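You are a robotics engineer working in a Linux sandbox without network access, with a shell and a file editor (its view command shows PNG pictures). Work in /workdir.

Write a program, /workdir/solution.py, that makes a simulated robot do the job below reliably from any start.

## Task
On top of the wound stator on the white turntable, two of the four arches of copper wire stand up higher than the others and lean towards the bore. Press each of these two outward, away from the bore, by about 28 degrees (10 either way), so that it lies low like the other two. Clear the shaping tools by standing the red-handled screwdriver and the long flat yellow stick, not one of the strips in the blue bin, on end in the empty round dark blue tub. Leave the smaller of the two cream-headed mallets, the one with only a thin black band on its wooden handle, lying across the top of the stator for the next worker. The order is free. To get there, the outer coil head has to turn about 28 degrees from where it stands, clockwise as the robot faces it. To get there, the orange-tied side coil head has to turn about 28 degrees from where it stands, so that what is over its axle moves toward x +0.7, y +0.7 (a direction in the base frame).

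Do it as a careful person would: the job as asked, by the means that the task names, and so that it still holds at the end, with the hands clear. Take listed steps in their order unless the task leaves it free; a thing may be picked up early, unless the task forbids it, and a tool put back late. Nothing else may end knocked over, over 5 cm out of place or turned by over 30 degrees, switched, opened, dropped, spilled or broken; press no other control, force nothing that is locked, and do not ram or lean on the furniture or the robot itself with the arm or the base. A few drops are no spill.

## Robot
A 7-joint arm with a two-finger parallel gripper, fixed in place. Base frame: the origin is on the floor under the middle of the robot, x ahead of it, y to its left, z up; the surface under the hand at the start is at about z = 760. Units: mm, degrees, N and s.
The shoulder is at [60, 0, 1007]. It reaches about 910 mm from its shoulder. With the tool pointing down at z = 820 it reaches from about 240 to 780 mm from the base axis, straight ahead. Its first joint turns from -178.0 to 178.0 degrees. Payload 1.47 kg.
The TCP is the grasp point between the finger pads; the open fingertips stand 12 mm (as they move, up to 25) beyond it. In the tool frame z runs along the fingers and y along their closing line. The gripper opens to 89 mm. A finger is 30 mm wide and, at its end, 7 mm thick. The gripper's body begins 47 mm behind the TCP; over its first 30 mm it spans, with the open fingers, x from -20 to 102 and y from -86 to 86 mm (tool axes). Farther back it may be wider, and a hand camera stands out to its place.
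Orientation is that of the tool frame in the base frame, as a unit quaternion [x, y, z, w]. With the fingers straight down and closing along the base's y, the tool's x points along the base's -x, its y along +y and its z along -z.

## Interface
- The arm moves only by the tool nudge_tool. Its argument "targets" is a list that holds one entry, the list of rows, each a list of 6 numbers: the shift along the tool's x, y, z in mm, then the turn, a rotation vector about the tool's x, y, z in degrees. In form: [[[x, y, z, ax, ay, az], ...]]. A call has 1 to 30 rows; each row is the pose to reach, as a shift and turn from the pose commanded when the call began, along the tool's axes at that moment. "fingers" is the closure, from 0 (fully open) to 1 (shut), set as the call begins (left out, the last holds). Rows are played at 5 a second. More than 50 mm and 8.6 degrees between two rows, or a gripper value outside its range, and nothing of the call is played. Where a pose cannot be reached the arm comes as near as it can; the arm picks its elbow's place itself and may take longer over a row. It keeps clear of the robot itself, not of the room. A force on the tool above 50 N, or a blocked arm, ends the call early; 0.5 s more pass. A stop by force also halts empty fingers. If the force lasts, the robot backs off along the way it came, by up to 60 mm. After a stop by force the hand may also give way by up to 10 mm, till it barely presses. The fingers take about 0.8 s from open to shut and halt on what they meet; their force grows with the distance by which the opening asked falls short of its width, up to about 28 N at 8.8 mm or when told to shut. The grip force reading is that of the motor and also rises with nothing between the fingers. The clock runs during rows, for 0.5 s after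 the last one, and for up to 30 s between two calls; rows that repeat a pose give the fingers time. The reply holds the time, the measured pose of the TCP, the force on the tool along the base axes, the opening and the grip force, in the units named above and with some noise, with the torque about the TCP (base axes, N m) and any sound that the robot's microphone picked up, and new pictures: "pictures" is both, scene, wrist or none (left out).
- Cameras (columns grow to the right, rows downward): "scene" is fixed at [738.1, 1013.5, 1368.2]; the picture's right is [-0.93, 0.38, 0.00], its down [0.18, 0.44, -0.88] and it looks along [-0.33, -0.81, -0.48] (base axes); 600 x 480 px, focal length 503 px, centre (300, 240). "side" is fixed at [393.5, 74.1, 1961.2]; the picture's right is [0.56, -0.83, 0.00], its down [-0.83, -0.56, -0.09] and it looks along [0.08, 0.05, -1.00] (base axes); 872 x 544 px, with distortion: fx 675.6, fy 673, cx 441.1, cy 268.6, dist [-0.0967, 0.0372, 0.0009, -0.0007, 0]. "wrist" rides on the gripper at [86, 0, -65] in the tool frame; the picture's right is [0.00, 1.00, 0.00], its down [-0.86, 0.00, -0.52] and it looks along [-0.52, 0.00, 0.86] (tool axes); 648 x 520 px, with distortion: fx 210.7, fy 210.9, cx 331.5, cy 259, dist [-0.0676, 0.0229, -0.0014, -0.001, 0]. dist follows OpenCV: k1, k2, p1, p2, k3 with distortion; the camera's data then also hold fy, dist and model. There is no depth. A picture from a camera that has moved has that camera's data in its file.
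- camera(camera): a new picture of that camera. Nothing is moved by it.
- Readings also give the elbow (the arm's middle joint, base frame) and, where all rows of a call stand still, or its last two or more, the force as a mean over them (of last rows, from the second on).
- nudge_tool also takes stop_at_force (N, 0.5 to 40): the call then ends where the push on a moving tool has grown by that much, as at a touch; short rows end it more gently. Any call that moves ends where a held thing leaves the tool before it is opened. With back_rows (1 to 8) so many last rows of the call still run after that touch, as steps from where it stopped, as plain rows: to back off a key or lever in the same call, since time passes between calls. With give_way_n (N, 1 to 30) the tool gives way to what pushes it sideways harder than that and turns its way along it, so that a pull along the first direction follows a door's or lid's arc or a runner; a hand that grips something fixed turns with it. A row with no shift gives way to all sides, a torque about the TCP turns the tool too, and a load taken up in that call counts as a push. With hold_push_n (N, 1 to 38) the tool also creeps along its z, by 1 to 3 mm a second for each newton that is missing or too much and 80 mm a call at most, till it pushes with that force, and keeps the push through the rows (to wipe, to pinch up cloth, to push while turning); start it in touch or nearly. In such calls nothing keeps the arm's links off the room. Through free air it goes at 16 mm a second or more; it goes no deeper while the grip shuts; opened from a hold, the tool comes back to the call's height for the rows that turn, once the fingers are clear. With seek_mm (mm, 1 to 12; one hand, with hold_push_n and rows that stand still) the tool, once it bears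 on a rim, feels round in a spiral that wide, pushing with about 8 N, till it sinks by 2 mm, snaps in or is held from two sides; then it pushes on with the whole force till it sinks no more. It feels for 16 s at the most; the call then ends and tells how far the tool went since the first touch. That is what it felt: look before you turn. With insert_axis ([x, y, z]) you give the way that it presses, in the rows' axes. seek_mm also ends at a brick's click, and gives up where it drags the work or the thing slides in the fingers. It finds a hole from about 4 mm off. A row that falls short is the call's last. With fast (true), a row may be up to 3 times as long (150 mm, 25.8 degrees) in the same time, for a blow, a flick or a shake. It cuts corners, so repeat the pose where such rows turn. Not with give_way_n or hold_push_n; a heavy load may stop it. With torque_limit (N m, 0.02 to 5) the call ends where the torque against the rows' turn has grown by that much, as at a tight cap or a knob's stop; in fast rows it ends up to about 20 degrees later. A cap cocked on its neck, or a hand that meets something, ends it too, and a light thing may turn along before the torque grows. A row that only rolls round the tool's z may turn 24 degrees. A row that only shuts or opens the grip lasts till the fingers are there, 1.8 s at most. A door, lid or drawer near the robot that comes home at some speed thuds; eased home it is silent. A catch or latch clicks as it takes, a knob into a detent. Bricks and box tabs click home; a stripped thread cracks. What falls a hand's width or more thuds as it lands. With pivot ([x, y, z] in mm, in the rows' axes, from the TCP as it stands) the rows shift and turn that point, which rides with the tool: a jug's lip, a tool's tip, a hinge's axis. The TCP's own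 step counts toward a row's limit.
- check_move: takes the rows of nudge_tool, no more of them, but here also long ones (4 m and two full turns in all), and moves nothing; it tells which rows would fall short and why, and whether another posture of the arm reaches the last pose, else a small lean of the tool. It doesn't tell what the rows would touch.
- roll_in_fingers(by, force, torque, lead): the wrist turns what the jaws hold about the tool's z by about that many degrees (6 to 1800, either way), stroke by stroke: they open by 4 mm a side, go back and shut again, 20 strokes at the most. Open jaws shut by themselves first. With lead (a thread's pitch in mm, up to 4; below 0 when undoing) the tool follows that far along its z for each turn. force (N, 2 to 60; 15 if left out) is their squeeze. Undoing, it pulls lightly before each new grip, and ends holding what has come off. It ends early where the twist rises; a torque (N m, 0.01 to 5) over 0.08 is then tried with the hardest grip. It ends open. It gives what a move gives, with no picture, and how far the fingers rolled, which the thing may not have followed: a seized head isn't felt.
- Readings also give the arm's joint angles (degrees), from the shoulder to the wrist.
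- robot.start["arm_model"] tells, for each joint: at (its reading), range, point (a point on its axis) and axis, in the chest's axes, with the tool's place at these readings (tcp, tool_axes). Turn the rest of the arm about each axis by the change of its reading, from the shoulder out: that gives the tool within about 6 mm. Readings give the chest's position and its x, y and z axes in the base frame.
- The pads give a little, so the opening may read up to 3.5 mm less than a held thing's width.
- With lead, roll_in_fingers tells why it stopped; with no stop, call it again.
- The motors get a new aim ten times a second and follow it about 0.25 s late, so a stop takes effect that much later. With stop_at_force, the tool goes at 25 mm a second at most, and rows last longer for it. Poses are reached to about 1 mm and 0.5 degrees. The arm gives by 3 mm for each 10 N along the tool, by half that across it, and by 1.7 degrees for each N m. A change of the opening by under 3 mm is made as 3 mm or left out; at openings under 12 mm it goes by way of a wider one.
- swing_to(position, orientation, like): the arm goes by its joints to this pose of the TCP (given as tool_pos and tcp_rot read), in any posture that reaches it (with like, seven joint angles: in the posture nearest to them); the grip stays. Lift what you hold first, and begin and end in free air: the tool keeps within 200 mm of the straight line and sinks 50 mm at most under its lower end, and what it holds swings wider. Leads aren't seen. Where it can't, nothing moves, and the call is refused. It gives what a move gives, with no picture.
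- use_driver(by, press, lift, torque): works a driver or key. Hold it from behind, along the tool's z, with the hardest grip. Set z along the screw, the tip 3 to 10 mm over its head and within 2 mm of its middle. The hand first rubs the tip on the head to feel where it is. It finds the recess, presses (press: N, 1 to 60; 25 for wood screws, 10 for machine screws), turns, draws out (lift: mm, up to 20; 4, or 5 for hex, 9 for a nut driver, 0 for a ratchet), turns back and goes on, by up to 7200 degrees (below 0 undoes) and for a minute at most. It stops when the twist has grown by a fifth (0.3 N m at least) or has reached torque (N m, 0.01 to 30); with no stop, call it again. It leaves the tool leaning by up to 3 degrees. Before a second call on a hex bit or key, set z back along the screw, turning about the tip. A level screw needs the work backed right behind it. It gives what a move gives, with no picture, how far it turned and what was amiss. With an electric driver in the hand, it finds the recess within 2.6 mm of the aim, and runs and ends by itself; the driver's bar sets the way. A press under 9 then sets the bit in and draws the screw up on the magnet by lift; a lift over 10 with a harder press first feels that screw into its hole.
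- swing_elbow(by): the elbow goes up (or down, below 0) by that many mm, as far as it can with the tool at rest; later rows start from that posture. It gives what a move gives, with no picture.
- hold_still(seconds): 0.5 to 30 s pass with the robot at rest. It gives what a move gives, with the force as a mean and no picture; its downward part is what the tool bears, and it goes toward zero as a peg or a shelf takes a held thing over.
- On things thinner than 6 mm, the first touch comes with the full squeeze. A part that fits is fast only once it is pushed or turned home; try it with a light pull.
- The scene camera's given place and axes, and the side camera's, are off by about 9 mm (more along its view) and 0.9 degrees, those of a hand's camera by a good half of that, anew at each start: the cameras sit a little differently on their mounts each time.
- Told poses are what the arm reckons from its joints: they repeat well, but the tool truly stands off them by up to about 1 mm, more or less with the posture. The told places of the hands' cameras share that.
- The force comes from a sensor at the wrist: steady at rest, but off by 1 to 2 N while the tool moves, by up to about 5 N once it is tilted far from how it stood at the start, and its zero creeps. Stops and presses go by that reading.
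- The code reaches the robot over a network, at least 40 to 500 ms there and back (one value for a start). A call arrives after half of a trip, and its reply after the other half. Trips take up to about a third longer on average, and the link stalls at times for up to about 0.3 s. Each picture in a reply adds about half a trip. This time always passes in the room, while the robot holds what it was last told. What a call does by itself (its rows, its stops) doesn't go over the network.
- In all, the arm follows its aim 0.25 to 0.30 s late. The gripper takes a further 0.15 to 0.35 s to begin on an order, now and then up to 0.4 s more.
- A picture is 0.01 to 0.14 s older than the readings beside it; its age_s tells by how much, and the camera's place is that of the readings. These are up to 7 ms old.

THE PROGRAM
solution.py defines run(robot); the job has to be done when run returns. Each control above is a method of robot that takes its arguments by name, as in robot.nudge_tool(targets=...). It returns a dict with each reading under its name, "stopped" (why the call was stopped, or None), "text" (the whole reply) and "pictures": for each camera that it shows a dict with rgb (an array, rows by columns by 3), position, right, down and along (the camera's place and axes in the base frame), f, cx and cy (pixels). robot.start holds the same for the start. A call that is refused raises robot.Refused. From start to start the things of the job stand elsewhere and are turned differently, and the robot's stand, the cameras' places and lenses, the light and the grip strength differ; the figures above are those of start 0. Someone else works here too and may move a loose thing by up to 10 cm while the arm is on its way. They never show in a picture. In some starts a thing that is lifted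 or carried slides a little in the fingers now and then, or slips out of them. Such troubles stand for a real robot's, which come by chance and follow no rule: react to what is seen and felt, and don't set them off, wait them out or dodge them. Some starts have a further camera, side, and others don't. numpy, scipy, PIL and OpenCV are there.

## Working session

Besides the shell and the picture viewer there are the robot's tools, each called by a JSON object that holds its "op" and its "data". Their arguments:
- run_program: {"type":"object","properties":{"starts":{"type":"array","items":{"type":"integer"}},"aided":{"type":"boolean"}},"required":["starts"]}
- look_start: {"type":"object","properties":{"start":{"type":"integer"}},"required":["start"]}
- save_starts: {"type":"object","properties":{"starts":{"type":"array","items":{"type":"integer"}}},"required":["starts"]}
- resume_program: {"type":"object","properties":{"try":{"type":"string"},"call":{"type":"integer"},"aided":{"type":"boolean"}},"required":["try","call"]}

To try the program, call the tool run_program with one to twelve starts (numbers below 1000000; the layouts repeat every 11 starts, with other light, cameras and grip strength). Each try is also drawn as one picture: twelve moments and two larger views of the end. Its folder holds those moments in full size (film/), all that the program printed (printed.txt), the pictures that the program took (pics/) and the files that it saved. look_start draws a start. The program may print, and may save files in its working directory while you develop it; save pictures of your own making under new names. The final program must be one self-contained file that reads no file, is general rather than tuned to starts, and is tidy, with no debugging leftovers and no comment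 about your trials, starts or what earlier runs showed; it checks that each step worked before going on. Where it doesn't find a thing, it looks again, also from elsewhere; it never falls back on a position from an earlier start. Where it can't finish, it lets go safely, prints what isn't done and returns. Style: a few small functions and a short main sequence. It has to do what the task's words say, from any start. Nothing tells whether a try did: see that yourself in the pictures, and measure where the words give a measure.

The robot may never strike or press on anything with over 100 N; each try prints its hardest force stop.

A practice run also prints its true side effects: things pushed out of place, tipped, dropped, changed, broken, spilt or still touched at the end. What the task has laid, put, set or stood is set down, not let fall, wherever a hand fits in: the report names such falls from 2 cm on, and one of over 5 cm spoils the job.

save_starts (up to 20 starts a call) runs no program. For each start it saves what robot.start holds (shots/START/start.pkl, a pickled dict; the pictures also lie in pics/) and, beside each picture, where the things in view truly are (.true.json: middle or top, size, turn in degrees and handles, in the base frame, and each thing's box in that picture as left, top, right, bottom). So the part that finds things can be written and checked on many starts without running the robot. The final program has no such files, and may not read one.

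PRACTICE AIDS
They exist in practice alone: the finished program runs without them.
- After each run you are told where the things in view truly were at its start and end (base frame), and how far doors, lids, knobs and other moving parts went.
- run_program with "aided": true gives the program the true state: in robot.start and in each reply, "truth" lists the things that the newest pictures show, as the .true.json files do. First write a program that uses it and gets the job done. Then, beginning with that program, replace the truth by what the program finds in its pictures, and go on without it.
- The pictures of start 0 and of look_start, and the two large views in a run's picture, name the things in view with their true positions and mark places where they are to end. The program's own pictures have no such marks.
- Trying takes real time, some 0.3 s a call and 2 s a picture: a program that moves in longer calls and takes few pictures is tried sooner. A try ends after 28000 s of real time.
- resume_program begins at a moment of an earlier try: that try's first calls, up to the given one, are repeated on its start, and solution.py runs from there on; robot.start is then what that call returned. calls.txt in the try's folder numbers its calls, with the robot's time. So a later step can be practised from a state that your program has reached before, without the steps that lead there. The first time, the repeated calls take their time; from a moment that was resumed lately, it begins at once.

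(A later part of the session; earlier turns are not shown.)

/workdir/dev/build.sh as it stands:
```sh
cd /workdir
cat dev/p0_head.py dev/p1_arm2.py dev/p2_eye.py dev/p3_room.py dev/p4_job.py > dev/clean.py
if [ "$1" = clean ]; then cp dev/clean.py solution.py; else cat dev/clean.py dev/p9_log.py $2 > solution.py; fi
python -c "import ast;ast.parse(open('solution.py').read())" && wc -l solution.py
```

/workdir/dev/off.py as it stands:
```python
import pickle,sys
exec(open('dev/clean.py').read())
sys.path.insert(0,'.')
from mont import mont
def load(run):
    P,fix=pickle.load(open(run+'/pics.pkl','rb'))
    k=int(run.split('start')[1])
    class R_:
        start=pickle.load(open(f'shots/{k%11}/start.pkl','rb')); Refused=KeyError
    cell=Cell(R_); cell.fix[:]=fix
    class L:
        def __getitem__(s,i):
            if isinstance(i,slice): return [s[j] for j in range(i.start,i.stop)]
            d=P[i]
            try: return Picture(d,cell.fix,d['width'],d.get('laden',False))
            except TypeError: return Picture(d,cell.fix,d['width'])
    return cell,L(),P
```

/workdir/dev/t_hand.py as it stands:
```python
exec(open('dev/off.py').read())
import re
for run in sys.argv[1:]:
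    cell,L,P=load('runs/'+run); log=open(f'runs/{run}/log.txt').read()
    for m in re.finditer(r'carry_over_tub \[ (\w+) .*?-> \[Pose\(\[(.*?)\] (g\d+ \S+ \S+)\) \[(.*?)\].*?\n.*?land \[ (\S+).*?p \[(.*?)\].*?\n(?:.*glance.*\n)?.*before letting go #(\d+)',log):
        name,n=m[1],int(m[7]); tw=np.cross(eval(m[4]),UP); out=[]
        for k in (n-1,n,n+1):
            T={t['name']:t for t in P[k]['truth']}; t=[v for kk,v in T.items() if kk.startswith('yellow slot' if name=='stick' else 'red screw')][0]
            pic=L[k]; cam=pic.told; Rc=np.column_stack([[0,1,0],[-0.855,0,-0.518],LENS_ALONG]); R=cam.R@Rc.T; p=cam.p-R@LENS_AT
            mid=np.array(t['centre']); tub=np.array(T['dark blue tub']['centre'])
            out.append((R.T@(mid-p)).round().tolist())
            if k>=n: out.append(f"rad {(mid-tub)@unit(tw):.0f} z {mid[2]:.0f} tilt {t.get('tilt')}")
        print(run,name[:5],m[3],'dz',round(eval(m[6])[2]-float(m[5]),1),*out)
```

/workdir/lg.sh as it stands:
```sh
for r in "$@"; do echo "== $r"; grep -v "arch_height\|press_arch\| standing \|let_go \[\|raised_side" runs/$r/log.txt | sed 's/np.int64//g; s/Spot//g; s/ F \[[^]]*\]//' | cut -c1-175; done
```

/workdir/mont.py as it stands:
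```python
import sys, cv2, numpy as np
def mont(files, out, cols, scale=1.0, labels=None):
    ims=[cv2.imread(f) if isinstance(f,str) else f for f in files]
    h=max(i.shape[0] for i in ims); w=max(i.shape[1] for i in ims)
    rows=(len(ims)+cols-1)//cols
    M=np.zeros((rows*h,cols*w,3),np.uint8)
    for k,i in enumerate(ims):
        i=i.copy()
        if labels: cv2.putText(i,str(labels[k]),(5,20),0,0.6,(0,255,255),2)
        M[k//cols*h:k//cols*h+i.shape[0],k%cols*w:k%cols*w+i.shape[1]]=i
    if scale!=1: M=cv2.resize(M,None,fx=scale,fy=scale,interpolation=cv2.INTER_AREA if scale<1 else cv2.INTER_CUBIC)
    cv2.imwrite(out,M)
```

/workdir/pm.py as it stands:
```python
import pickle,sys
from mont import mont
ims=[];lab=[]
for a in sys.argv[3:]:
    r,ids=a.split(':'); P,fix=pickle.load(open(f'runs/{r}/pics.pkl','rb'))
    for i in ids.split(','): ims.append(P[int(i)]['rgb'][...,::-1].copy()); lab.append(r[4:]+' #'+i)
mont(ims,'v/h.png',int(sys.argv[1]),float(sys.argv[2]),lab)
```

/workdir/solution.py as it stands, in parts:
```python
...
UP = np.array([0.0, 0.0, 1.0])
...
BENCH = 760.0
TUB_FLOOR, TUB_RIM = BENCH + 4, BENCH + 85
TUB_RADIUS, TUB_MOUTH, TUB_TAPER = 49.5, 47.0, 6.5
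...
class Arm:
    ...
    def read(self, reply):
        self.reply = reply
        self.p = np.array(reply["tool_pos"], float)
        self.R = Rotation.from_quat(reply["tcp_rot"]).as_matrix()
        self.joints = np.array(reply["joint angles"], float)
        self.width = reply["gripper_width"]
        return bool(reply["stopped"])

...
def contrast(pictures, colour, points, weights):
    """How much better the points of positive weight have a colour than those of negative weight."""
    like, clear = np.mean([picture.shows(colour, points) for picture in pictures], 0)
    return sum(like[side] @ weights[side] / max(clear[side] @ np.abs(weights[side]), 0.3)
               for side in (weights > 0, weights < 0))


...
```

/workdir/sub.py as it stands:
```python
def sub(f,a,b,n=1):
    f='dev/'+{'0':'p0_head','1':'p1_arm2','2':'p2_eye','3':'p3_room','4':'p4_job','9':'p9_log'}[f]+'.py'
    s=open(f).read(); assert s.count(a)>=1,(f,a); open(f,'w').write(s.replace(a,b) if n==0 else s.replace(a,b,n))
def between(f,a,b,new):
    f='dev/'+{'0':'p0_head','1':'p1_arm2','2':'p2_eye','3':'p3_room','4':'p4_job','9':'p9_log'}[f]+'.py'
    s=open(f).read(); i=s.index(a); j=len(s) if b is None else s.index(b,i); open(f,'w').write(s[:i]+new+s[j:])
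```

{"op": "resume_program", "data": {"try": "031_start47", "call": 168, "aided": true}}

```text
start 47: the program ran to its end; ended at 457 s after 97 calls; force stops 0; side effects: none; picture: runs/035_start47/film.png
truly, at the start (base frame, mm): outer coil head middle [509.0, -271.0, 971.0], turned to -28.0 degrees (shut -30.0, open 14.0); orange-tied side coil head middle [543.0, -226.0, 973.0], turned to -28.0 degrees (shut -30.0, open 14.0); red screwdriver middle [576.0, 37.0, 769.0], turned -119.0 degrees; dark blue tub middle [629.0, -49.0, 803.0], turned -135.0 degrees; yellow slot stick middle [794.0, 37.0, 769.0], turned -130.0 degrees; small nylon mallet middle [401.0, -407.0, 774.0], turned 161.0 degrees; wound stator middle [506.0, -226.0, 872.0], turned -180.0 degrees; untied side coil head middle [464.0, -226.0, 964.0], turned to -0.0 degrees (shut -30.0, open 14.0); inner coil head middle [509.0, -181.0, 964.0], turned to -0.0 degrees (shut -30.0, open 36.0)
truly, at the end (base frame, mm): outer coil head middle [506.0, -281.0, 962.0], turned to -1.6 degrees (shut -30.0, open 14.0); orange-tied side coil head middle [554.0, -229.0, 965.0], turned to -3.8 degrees (shut -30.0, open 14.0); red screwdriver middle [690.0, 2.0, 841.0], turned -18.0 degrees; dark blue tub middle [690.0, 3.0, 803.0], turned -136.0 degrees; yellow slot stick middle [661.0, 30.0, 832.0], turned 129.0 degrees; small nylon mallet middle [401.0, -407.0, 774.0], turned 161.0 degrees; wound stator middle [506.0, -226.0, 872.0], turned 176.0 degrees; inner coil head middle [512.0, -182.0, 964.0], turned to -0.1 degrees (shut -30.0, open 36.0); untied side coil head middle [464.0, -223.0, 964.0], turned to -0.3 degrees (shut -30.0, open 14.0); cradle roller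 middle [832.0, -72.0, 792.0], turned to -0.0 degrees (shut 0.0, open 360.0); paper offcut middle [768.0, -80.0, 760.0], its own corners [[774.0, -70.0, 760.0], [756.0, -85.0, 760.0], [761.0, -91.0, 760.0], [780.0, -76.0, 760.0]], 100% lying open; bent paper strip middle [708.0, -171.0, 760.0], its own corners [[705.0, -145.0, 760.0], [678.0, -197.0, 760.0], [686.0, -201.0, 760.0], [743.0, -174.0, 760.0]], 100% lying open; flat file middle [778.0, 72.0, 767.0], turned -51.0 degrees; orange tie scrap middle [707.0, 110.0, 760.0], its own corners [[714.0, 125.0, 760.0], [704.0, 114.0, 760.0], [699.0, 95.0, 760.0], [720.0, 118.0, 760.0]], 100% lying open; cradle roller middle [847.0, -165.0, 792.0], turned to -0.0 degrees (shut 0.0, open 360.0); roller cradle middle [839.0, -114.0, 779.0], turned -80.0 degrees
truly, parts that move: outer coil head turns from -30 (shut) to 14 (open) degrees: -28 at the start, -28 to -1.6 on the way, -1.6 at the end; orange-tied side coil head turns from -30 (shut) to 14 (open) degrees: -28 at the start, -28 to -3.8 on the way, -3.8 at the end; untied side coil head turns from -30 (shut) to 14 (open) degrees: -0 at the start, -0.3 to -0 on the way, -0.3 at the end; inner coil head turns from -30 (shut) to 36 (open) degrees: -0 at the start, -0.1 to -0 on the way, -0.1 at the end; turntable turns from 0 (shut) to 360 (open) degrees: 0 at the start, -4.4 to 2.6 on the way, -3.9 at the end; long-nose pliers handle turns from 0 (shut) to 32 (open) degrees: 0 at the start, 0 to 0 on the way, 0 at the end; cradle roller turns from 0 (shut) to 360 (open) degrees: -0 at the start, -0 to -0 on the way, -0 at the end; tongs arm turns from 0 (shut) to 17 (open) degrees: -0 at the start, -0 to -0 on the way, -0 at the end
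None
3
None
```

```bash
cd /workdir; sh lg.sh 035_start47 | cut -c1-165 | tail -32; python dev/t_hand.py 035_start47; grep -B1 '!! pick_up' runs/034_start49/log.txt | grep glance | cut -c1-150; grep 'spot_in.*\(screwdriver\|stick\)' runs/034_start49/log.txt | cut -c1-150
```

```text
308.1 spot_in [[#4 #5 #6] stator [506.0, -230.0, 968.0] 130] -> ([508.0, -229.3, 968.0] yaw 0 sl 0.0 s 0.84) 
317.8 spot_in [[#7 #8 #9] tub [688.0, 4.0, 845.0] 130] -> ([688.6, 2.5, 845.0] yaw 0 sl 0.0 s 0.66) 
317.8 tools_in_tub [] -> [screwdriver] 
330.1 spot_in [[#10 #11 #12] stick [793.5, 37.5, 767.0] 130] -> ([795.7, 38.5, 769.8] yaw 49 sl -0.0 s 0.82) 
330.1 plan_standing [ stick] -> None 
330.1 plan_standing [ stick] -> [foot72.5 Grasp(-40 1 10.0 [8, 17, 0, 133, -1, 21, 5])] 
339.2   glance [#13] ([796.4, 38.8, 769.8] yaw 50 sl -0.0 s 0.96) off 0.8
345.4 land [ 787.2 4] -> None | p [793.7, 35.9, 791.7] w 31.5
351.6 pick_up [ stick Grasp(0 1 10 [1, 64, 0, 50, 9, 60, -52])] -> Pose([793, 36, 793] g10 az50 camz0.2) | p [793.3, 36.5, 857.3] w 17.7
364.8   before letting go #14 [6.9, 21.9, 0.4, 123.7, -1.8, 24.4, 4.5] room 28
369.6   after letting go #15
372.0 put_down [ Pose([589, 67, 793] g10 az5 camz0.2)] -> None | p [589.1, 67.1, 900.8] w 39.6
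372.0 lay_anew [ stick] -> None | p [589.1, 67.1, 900.8] w 39.6
372.0 !! stand_tool [ stick] Trouble('the hand has no room to take the yellow stick to the tub') | p [589.1, 67.1, 900.8] w 39.6 
376.8   after letting go #16
379.2 put_down [ None] -> None | p [589.5, 66.7, 1011.4] w 61.5
388.6 spot_in [[#17 #18 #19] tub [688.6, 2.5, 845.0] 130] -> ([688.9, 2.9, 845.0] yaw 0 sl 0.0 s 0.68) 
388.6 tools_in_tub [] -> [screwdriver] 
397.9 spot_in [[#20 #21 #22] stick [592.8, 66.9, 769.8] 130] -> ([589.0, 66.2, 759.8] yaw 4 sl 3.4 s 0.92) 
397.9 plan_standing [ stick] -> [foot72.5 Grasp(-40 1 20.0 [6, 14, 0, 143, -10, 3, 12])] 
404.6   glance [#23] ([587.6, 66.3, 759.8] yaw 4 sl 3.4 s 0.98) off 1.4
409.9 land [ 788.6 4] -> None | p [537.5, 62.0, 788.5] w 32.1
416.0 pick_up [ stick Grasp(-40 1 20.0 [6, 14, 0, 143, -10, 3, 12])] -> Pose([537, 62, 790] g20 az5 camz0.3) | p [538.2, 61.6, 853.8] w 18.9
419.6   glance [#24] ([689.2, 2.2, 845.0] yaw 0 sl 0.0 s 0.83) off 0.8
427.3 carry_over_tub [ stick foot72.5 Pose([537, 62, 790] g20 az5 camz0.3)] -> [Pose([649, 43, 888] g71 az-45 camz-0.9) [-0.7, -0.7, 0.0]] | p [648.7, 42.6, 998.2] w
435.1 land [ 888.4 12] -> None | p [648.8, 43.0, 888.8] w 18.9
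437.1   before letting go #25 [20.1, 27.2, 6.5, 120.7, -101.6, 72.8, -33.1] room 35
441.7   after letting go #26
456.9 spot_in [[#27 #28 #29] tub [688.9, 2.9, 845.0] 130] -> ([688.6, 2.4, 845.0] yaw 0 sl 0.0 s 0.61) 
456.9 tools_in_tub [] -> [screwdriver stick] 
456.9 stand_tool [ stick] -> None | p [668.8, -42.2, 1060.0] w 88.8
456.9 cpu 19 fix [ 2.3 -3.6 -0.  -0.2 -0.  -0.1]
035_start47 stick g71 az-45 camz-0.9 dz 0.4 [39.0, -1.0, 44.0] [39.0, -0.0, 45.0] rad 37 z 837 tilt 99 [45.0, 0.0, 44.0] rad 40 z 832 tilt 112
185.8   glance [#18] Spot([327.5, 389.7, 774.3] yaw -95 sl -1.8 s 0.29) off 15.6
339.4   glance [#39] Spot([483.1, 532.0, 771.1] yaw 99 sl 4.1 s 0.18) off 6.6
174.8 spot_in [[#15 #16 #17] screwdriver [330.0, 406.0, 772.0] 130] -> Spot([329.9, 405.1, 774.3] yaw -96 sl -1.8 s 0.96) 
219.1 spot_in [[#23 #24 #25] screwdriver [329.9, 405.1, 774.3] 130] -> Spot([329.8, 404.9, 774.7] yaw -96 sl -3.4 s 0.96) 
326.1 spot_in [[#36 #37 #38] stick [485.5, 541.5, 767.0] 130] -> Spot([486.3, 537.8, 771.1] yaw 95 sl 4.1 s 0.94) 
374.9 spot_in [[#44 #45 #46] stick [486.3, 537.8, 771.1] 130] -> Spot([486.4, 537.6, 771.7] yaw 95 sl 5.2 s 0.94) 
```

```bash
cd /workdir; python pm.py 2 0.8 034_start49:18,39
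```

```text
(no output)
```

View /workdir/v/h.png

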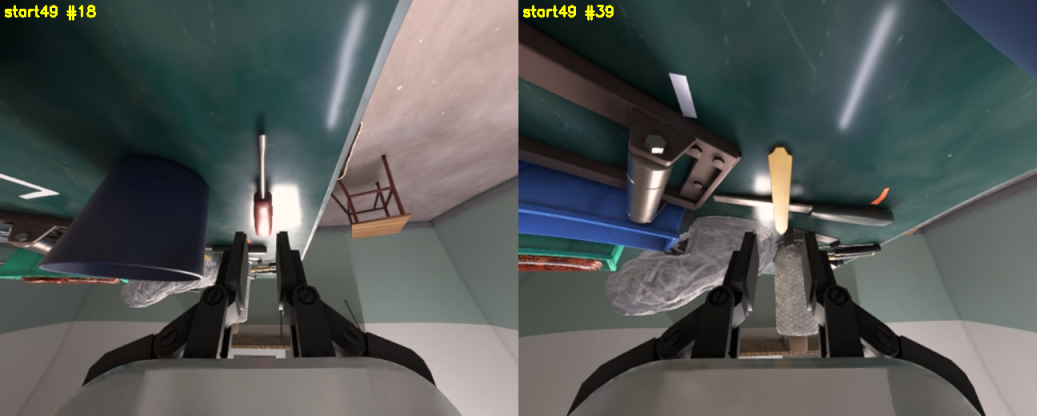

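```bash
cd /workdir; sh dev/build.sh clean; awk 'length>120{print FNR": "length}' solution.py; python -m pyflakes solution.py 2>&1 | head; python - <<'E'
import re,ast
s=open('/workdir/solution.py').read(); t=ast.parse(s)
names=[n.id for x in t.body if isinstance(x,ast.Assign) for tt in x.targets for n in ast.walk(tt) if isinstance(n,ast.Name)]+[x.name for x in ast.walk(t) if isinstance(x,(ast.FunctionDef,ast.ClassDef))]
print([n for n in names if len(re.findall(r'\b'+n+r'\b',s))<2])
print(sorted(((x.end_lineno-x.lineno+1,x.name) for x in ast.walk(t) if isinstance(x,ast.FunctionDef)),reverse=True)[:10])
E
grep -n "#" solution.py | grep -v -- "-----"; grep -c "" solution.py; grep -n -A3 -B3 "^STANCES" solution.py | head -20; tail -c 200 solution.py | cat -A | tail -4
```

```text
990 solution.py
387: 122
python3.13: No module named pyflakes
['run']
[(24, 'upright_pose'), (24, 'travel'), (21, 'pick_up'), (21, 'lay_mallet'), (19, 'stand_tool'), (19, 'press_coil_heads'), (19, 'locate'), (17, 'search'), (17, 'lay_anew'), (16, 'standing')]
194:# Each colour is ln(red / green) and ln(green / blue), then how far each of the two may stray.
301:# A shape: its middle's height, the least score that counts as seeing it, where along its axis it ends, where it has
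302:# its main colour, its half thickness, and its parts (each a colour, a share in the score and an outline).
547:        # The arm keeps to the posture asked with the wrist bent back only if it is led there in small steps.
774:# A stance: where along its axis a tool is taken, how wide it is there, where its foot is, how far from the tub's
775:# middle the foot is set, how it is then leant toward the rim, and the turns about its own axis in which it may stand.
776:# The screwdriver stands on its handle in the middle, where it keeps the stick's foot from sliding across the tub;
777:# its lean only makes up for the handle's sag in the fingers. The stick stops just short of the light tub's rim.
990
776-# The screwdriver stands on its handle in the middle, where it keeps the stick's foot from sliding across the tub;
777-# its lean only makes up for the handle's sag in the fingers. The stick stops just short of the light tub's rim.
778-Stance = namedtuple("Stance", "along width foot offset lean spins")
779:STANCES = {
780-    SCREWDRIVER: [Stance(along, 6, -43, 0, -3, (0,)) for along in (68, 82)],
781-    STICK: [Stance(along, 18, -72.5 * np.sign(along), 29.5, 8, (0, 180)) for along in (-40, -33, 38, -48)],
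782-}
    for name, *step in steps:$
        reason = persist(cell, *step)$
        if reason:$
            print(f"Not done: {name} ({reason}).")$
```

```bash
cd /workdir; python - <<'E'
from sub import sub
sub('2','''        points = p + outward * (TUB_RADIUS - TUB_TAPER * near + offsets)[:, None] - np.outer(near, UP) * (TUB_RIM - BENCH)
        return contrast([picture], "navy", points, weights)''','''        radii, drops = TUB_RADIUS - TUB_TAPER * near + offsets, (TUB_RIM - BENCH) * near
        return contrast([picture], "navy", p + outward * radii[:, None] - np.outer(drops, UP), weights)''')
E
sh dev/build.sh clean; awk 'length>120{print FNR": "length}' solution.py; OMP_NUM_THREADS=1 ALL=1 python dev/t_plan.py 0 0,3
```

```text
990 solution.py
0/0 j2 -40 z 1220 moves 109 room -2 cpu 7 ['red g81 cam-1 r20', 'yel g103 cam1 r17']
3/0 j2 -46 z 1220 moves 142 room -2 cpu 10 ['put down', '!noroom red screwdriver to the tub', 'red g81 cam1 r20', 'yel g103 cam1 r17']
```

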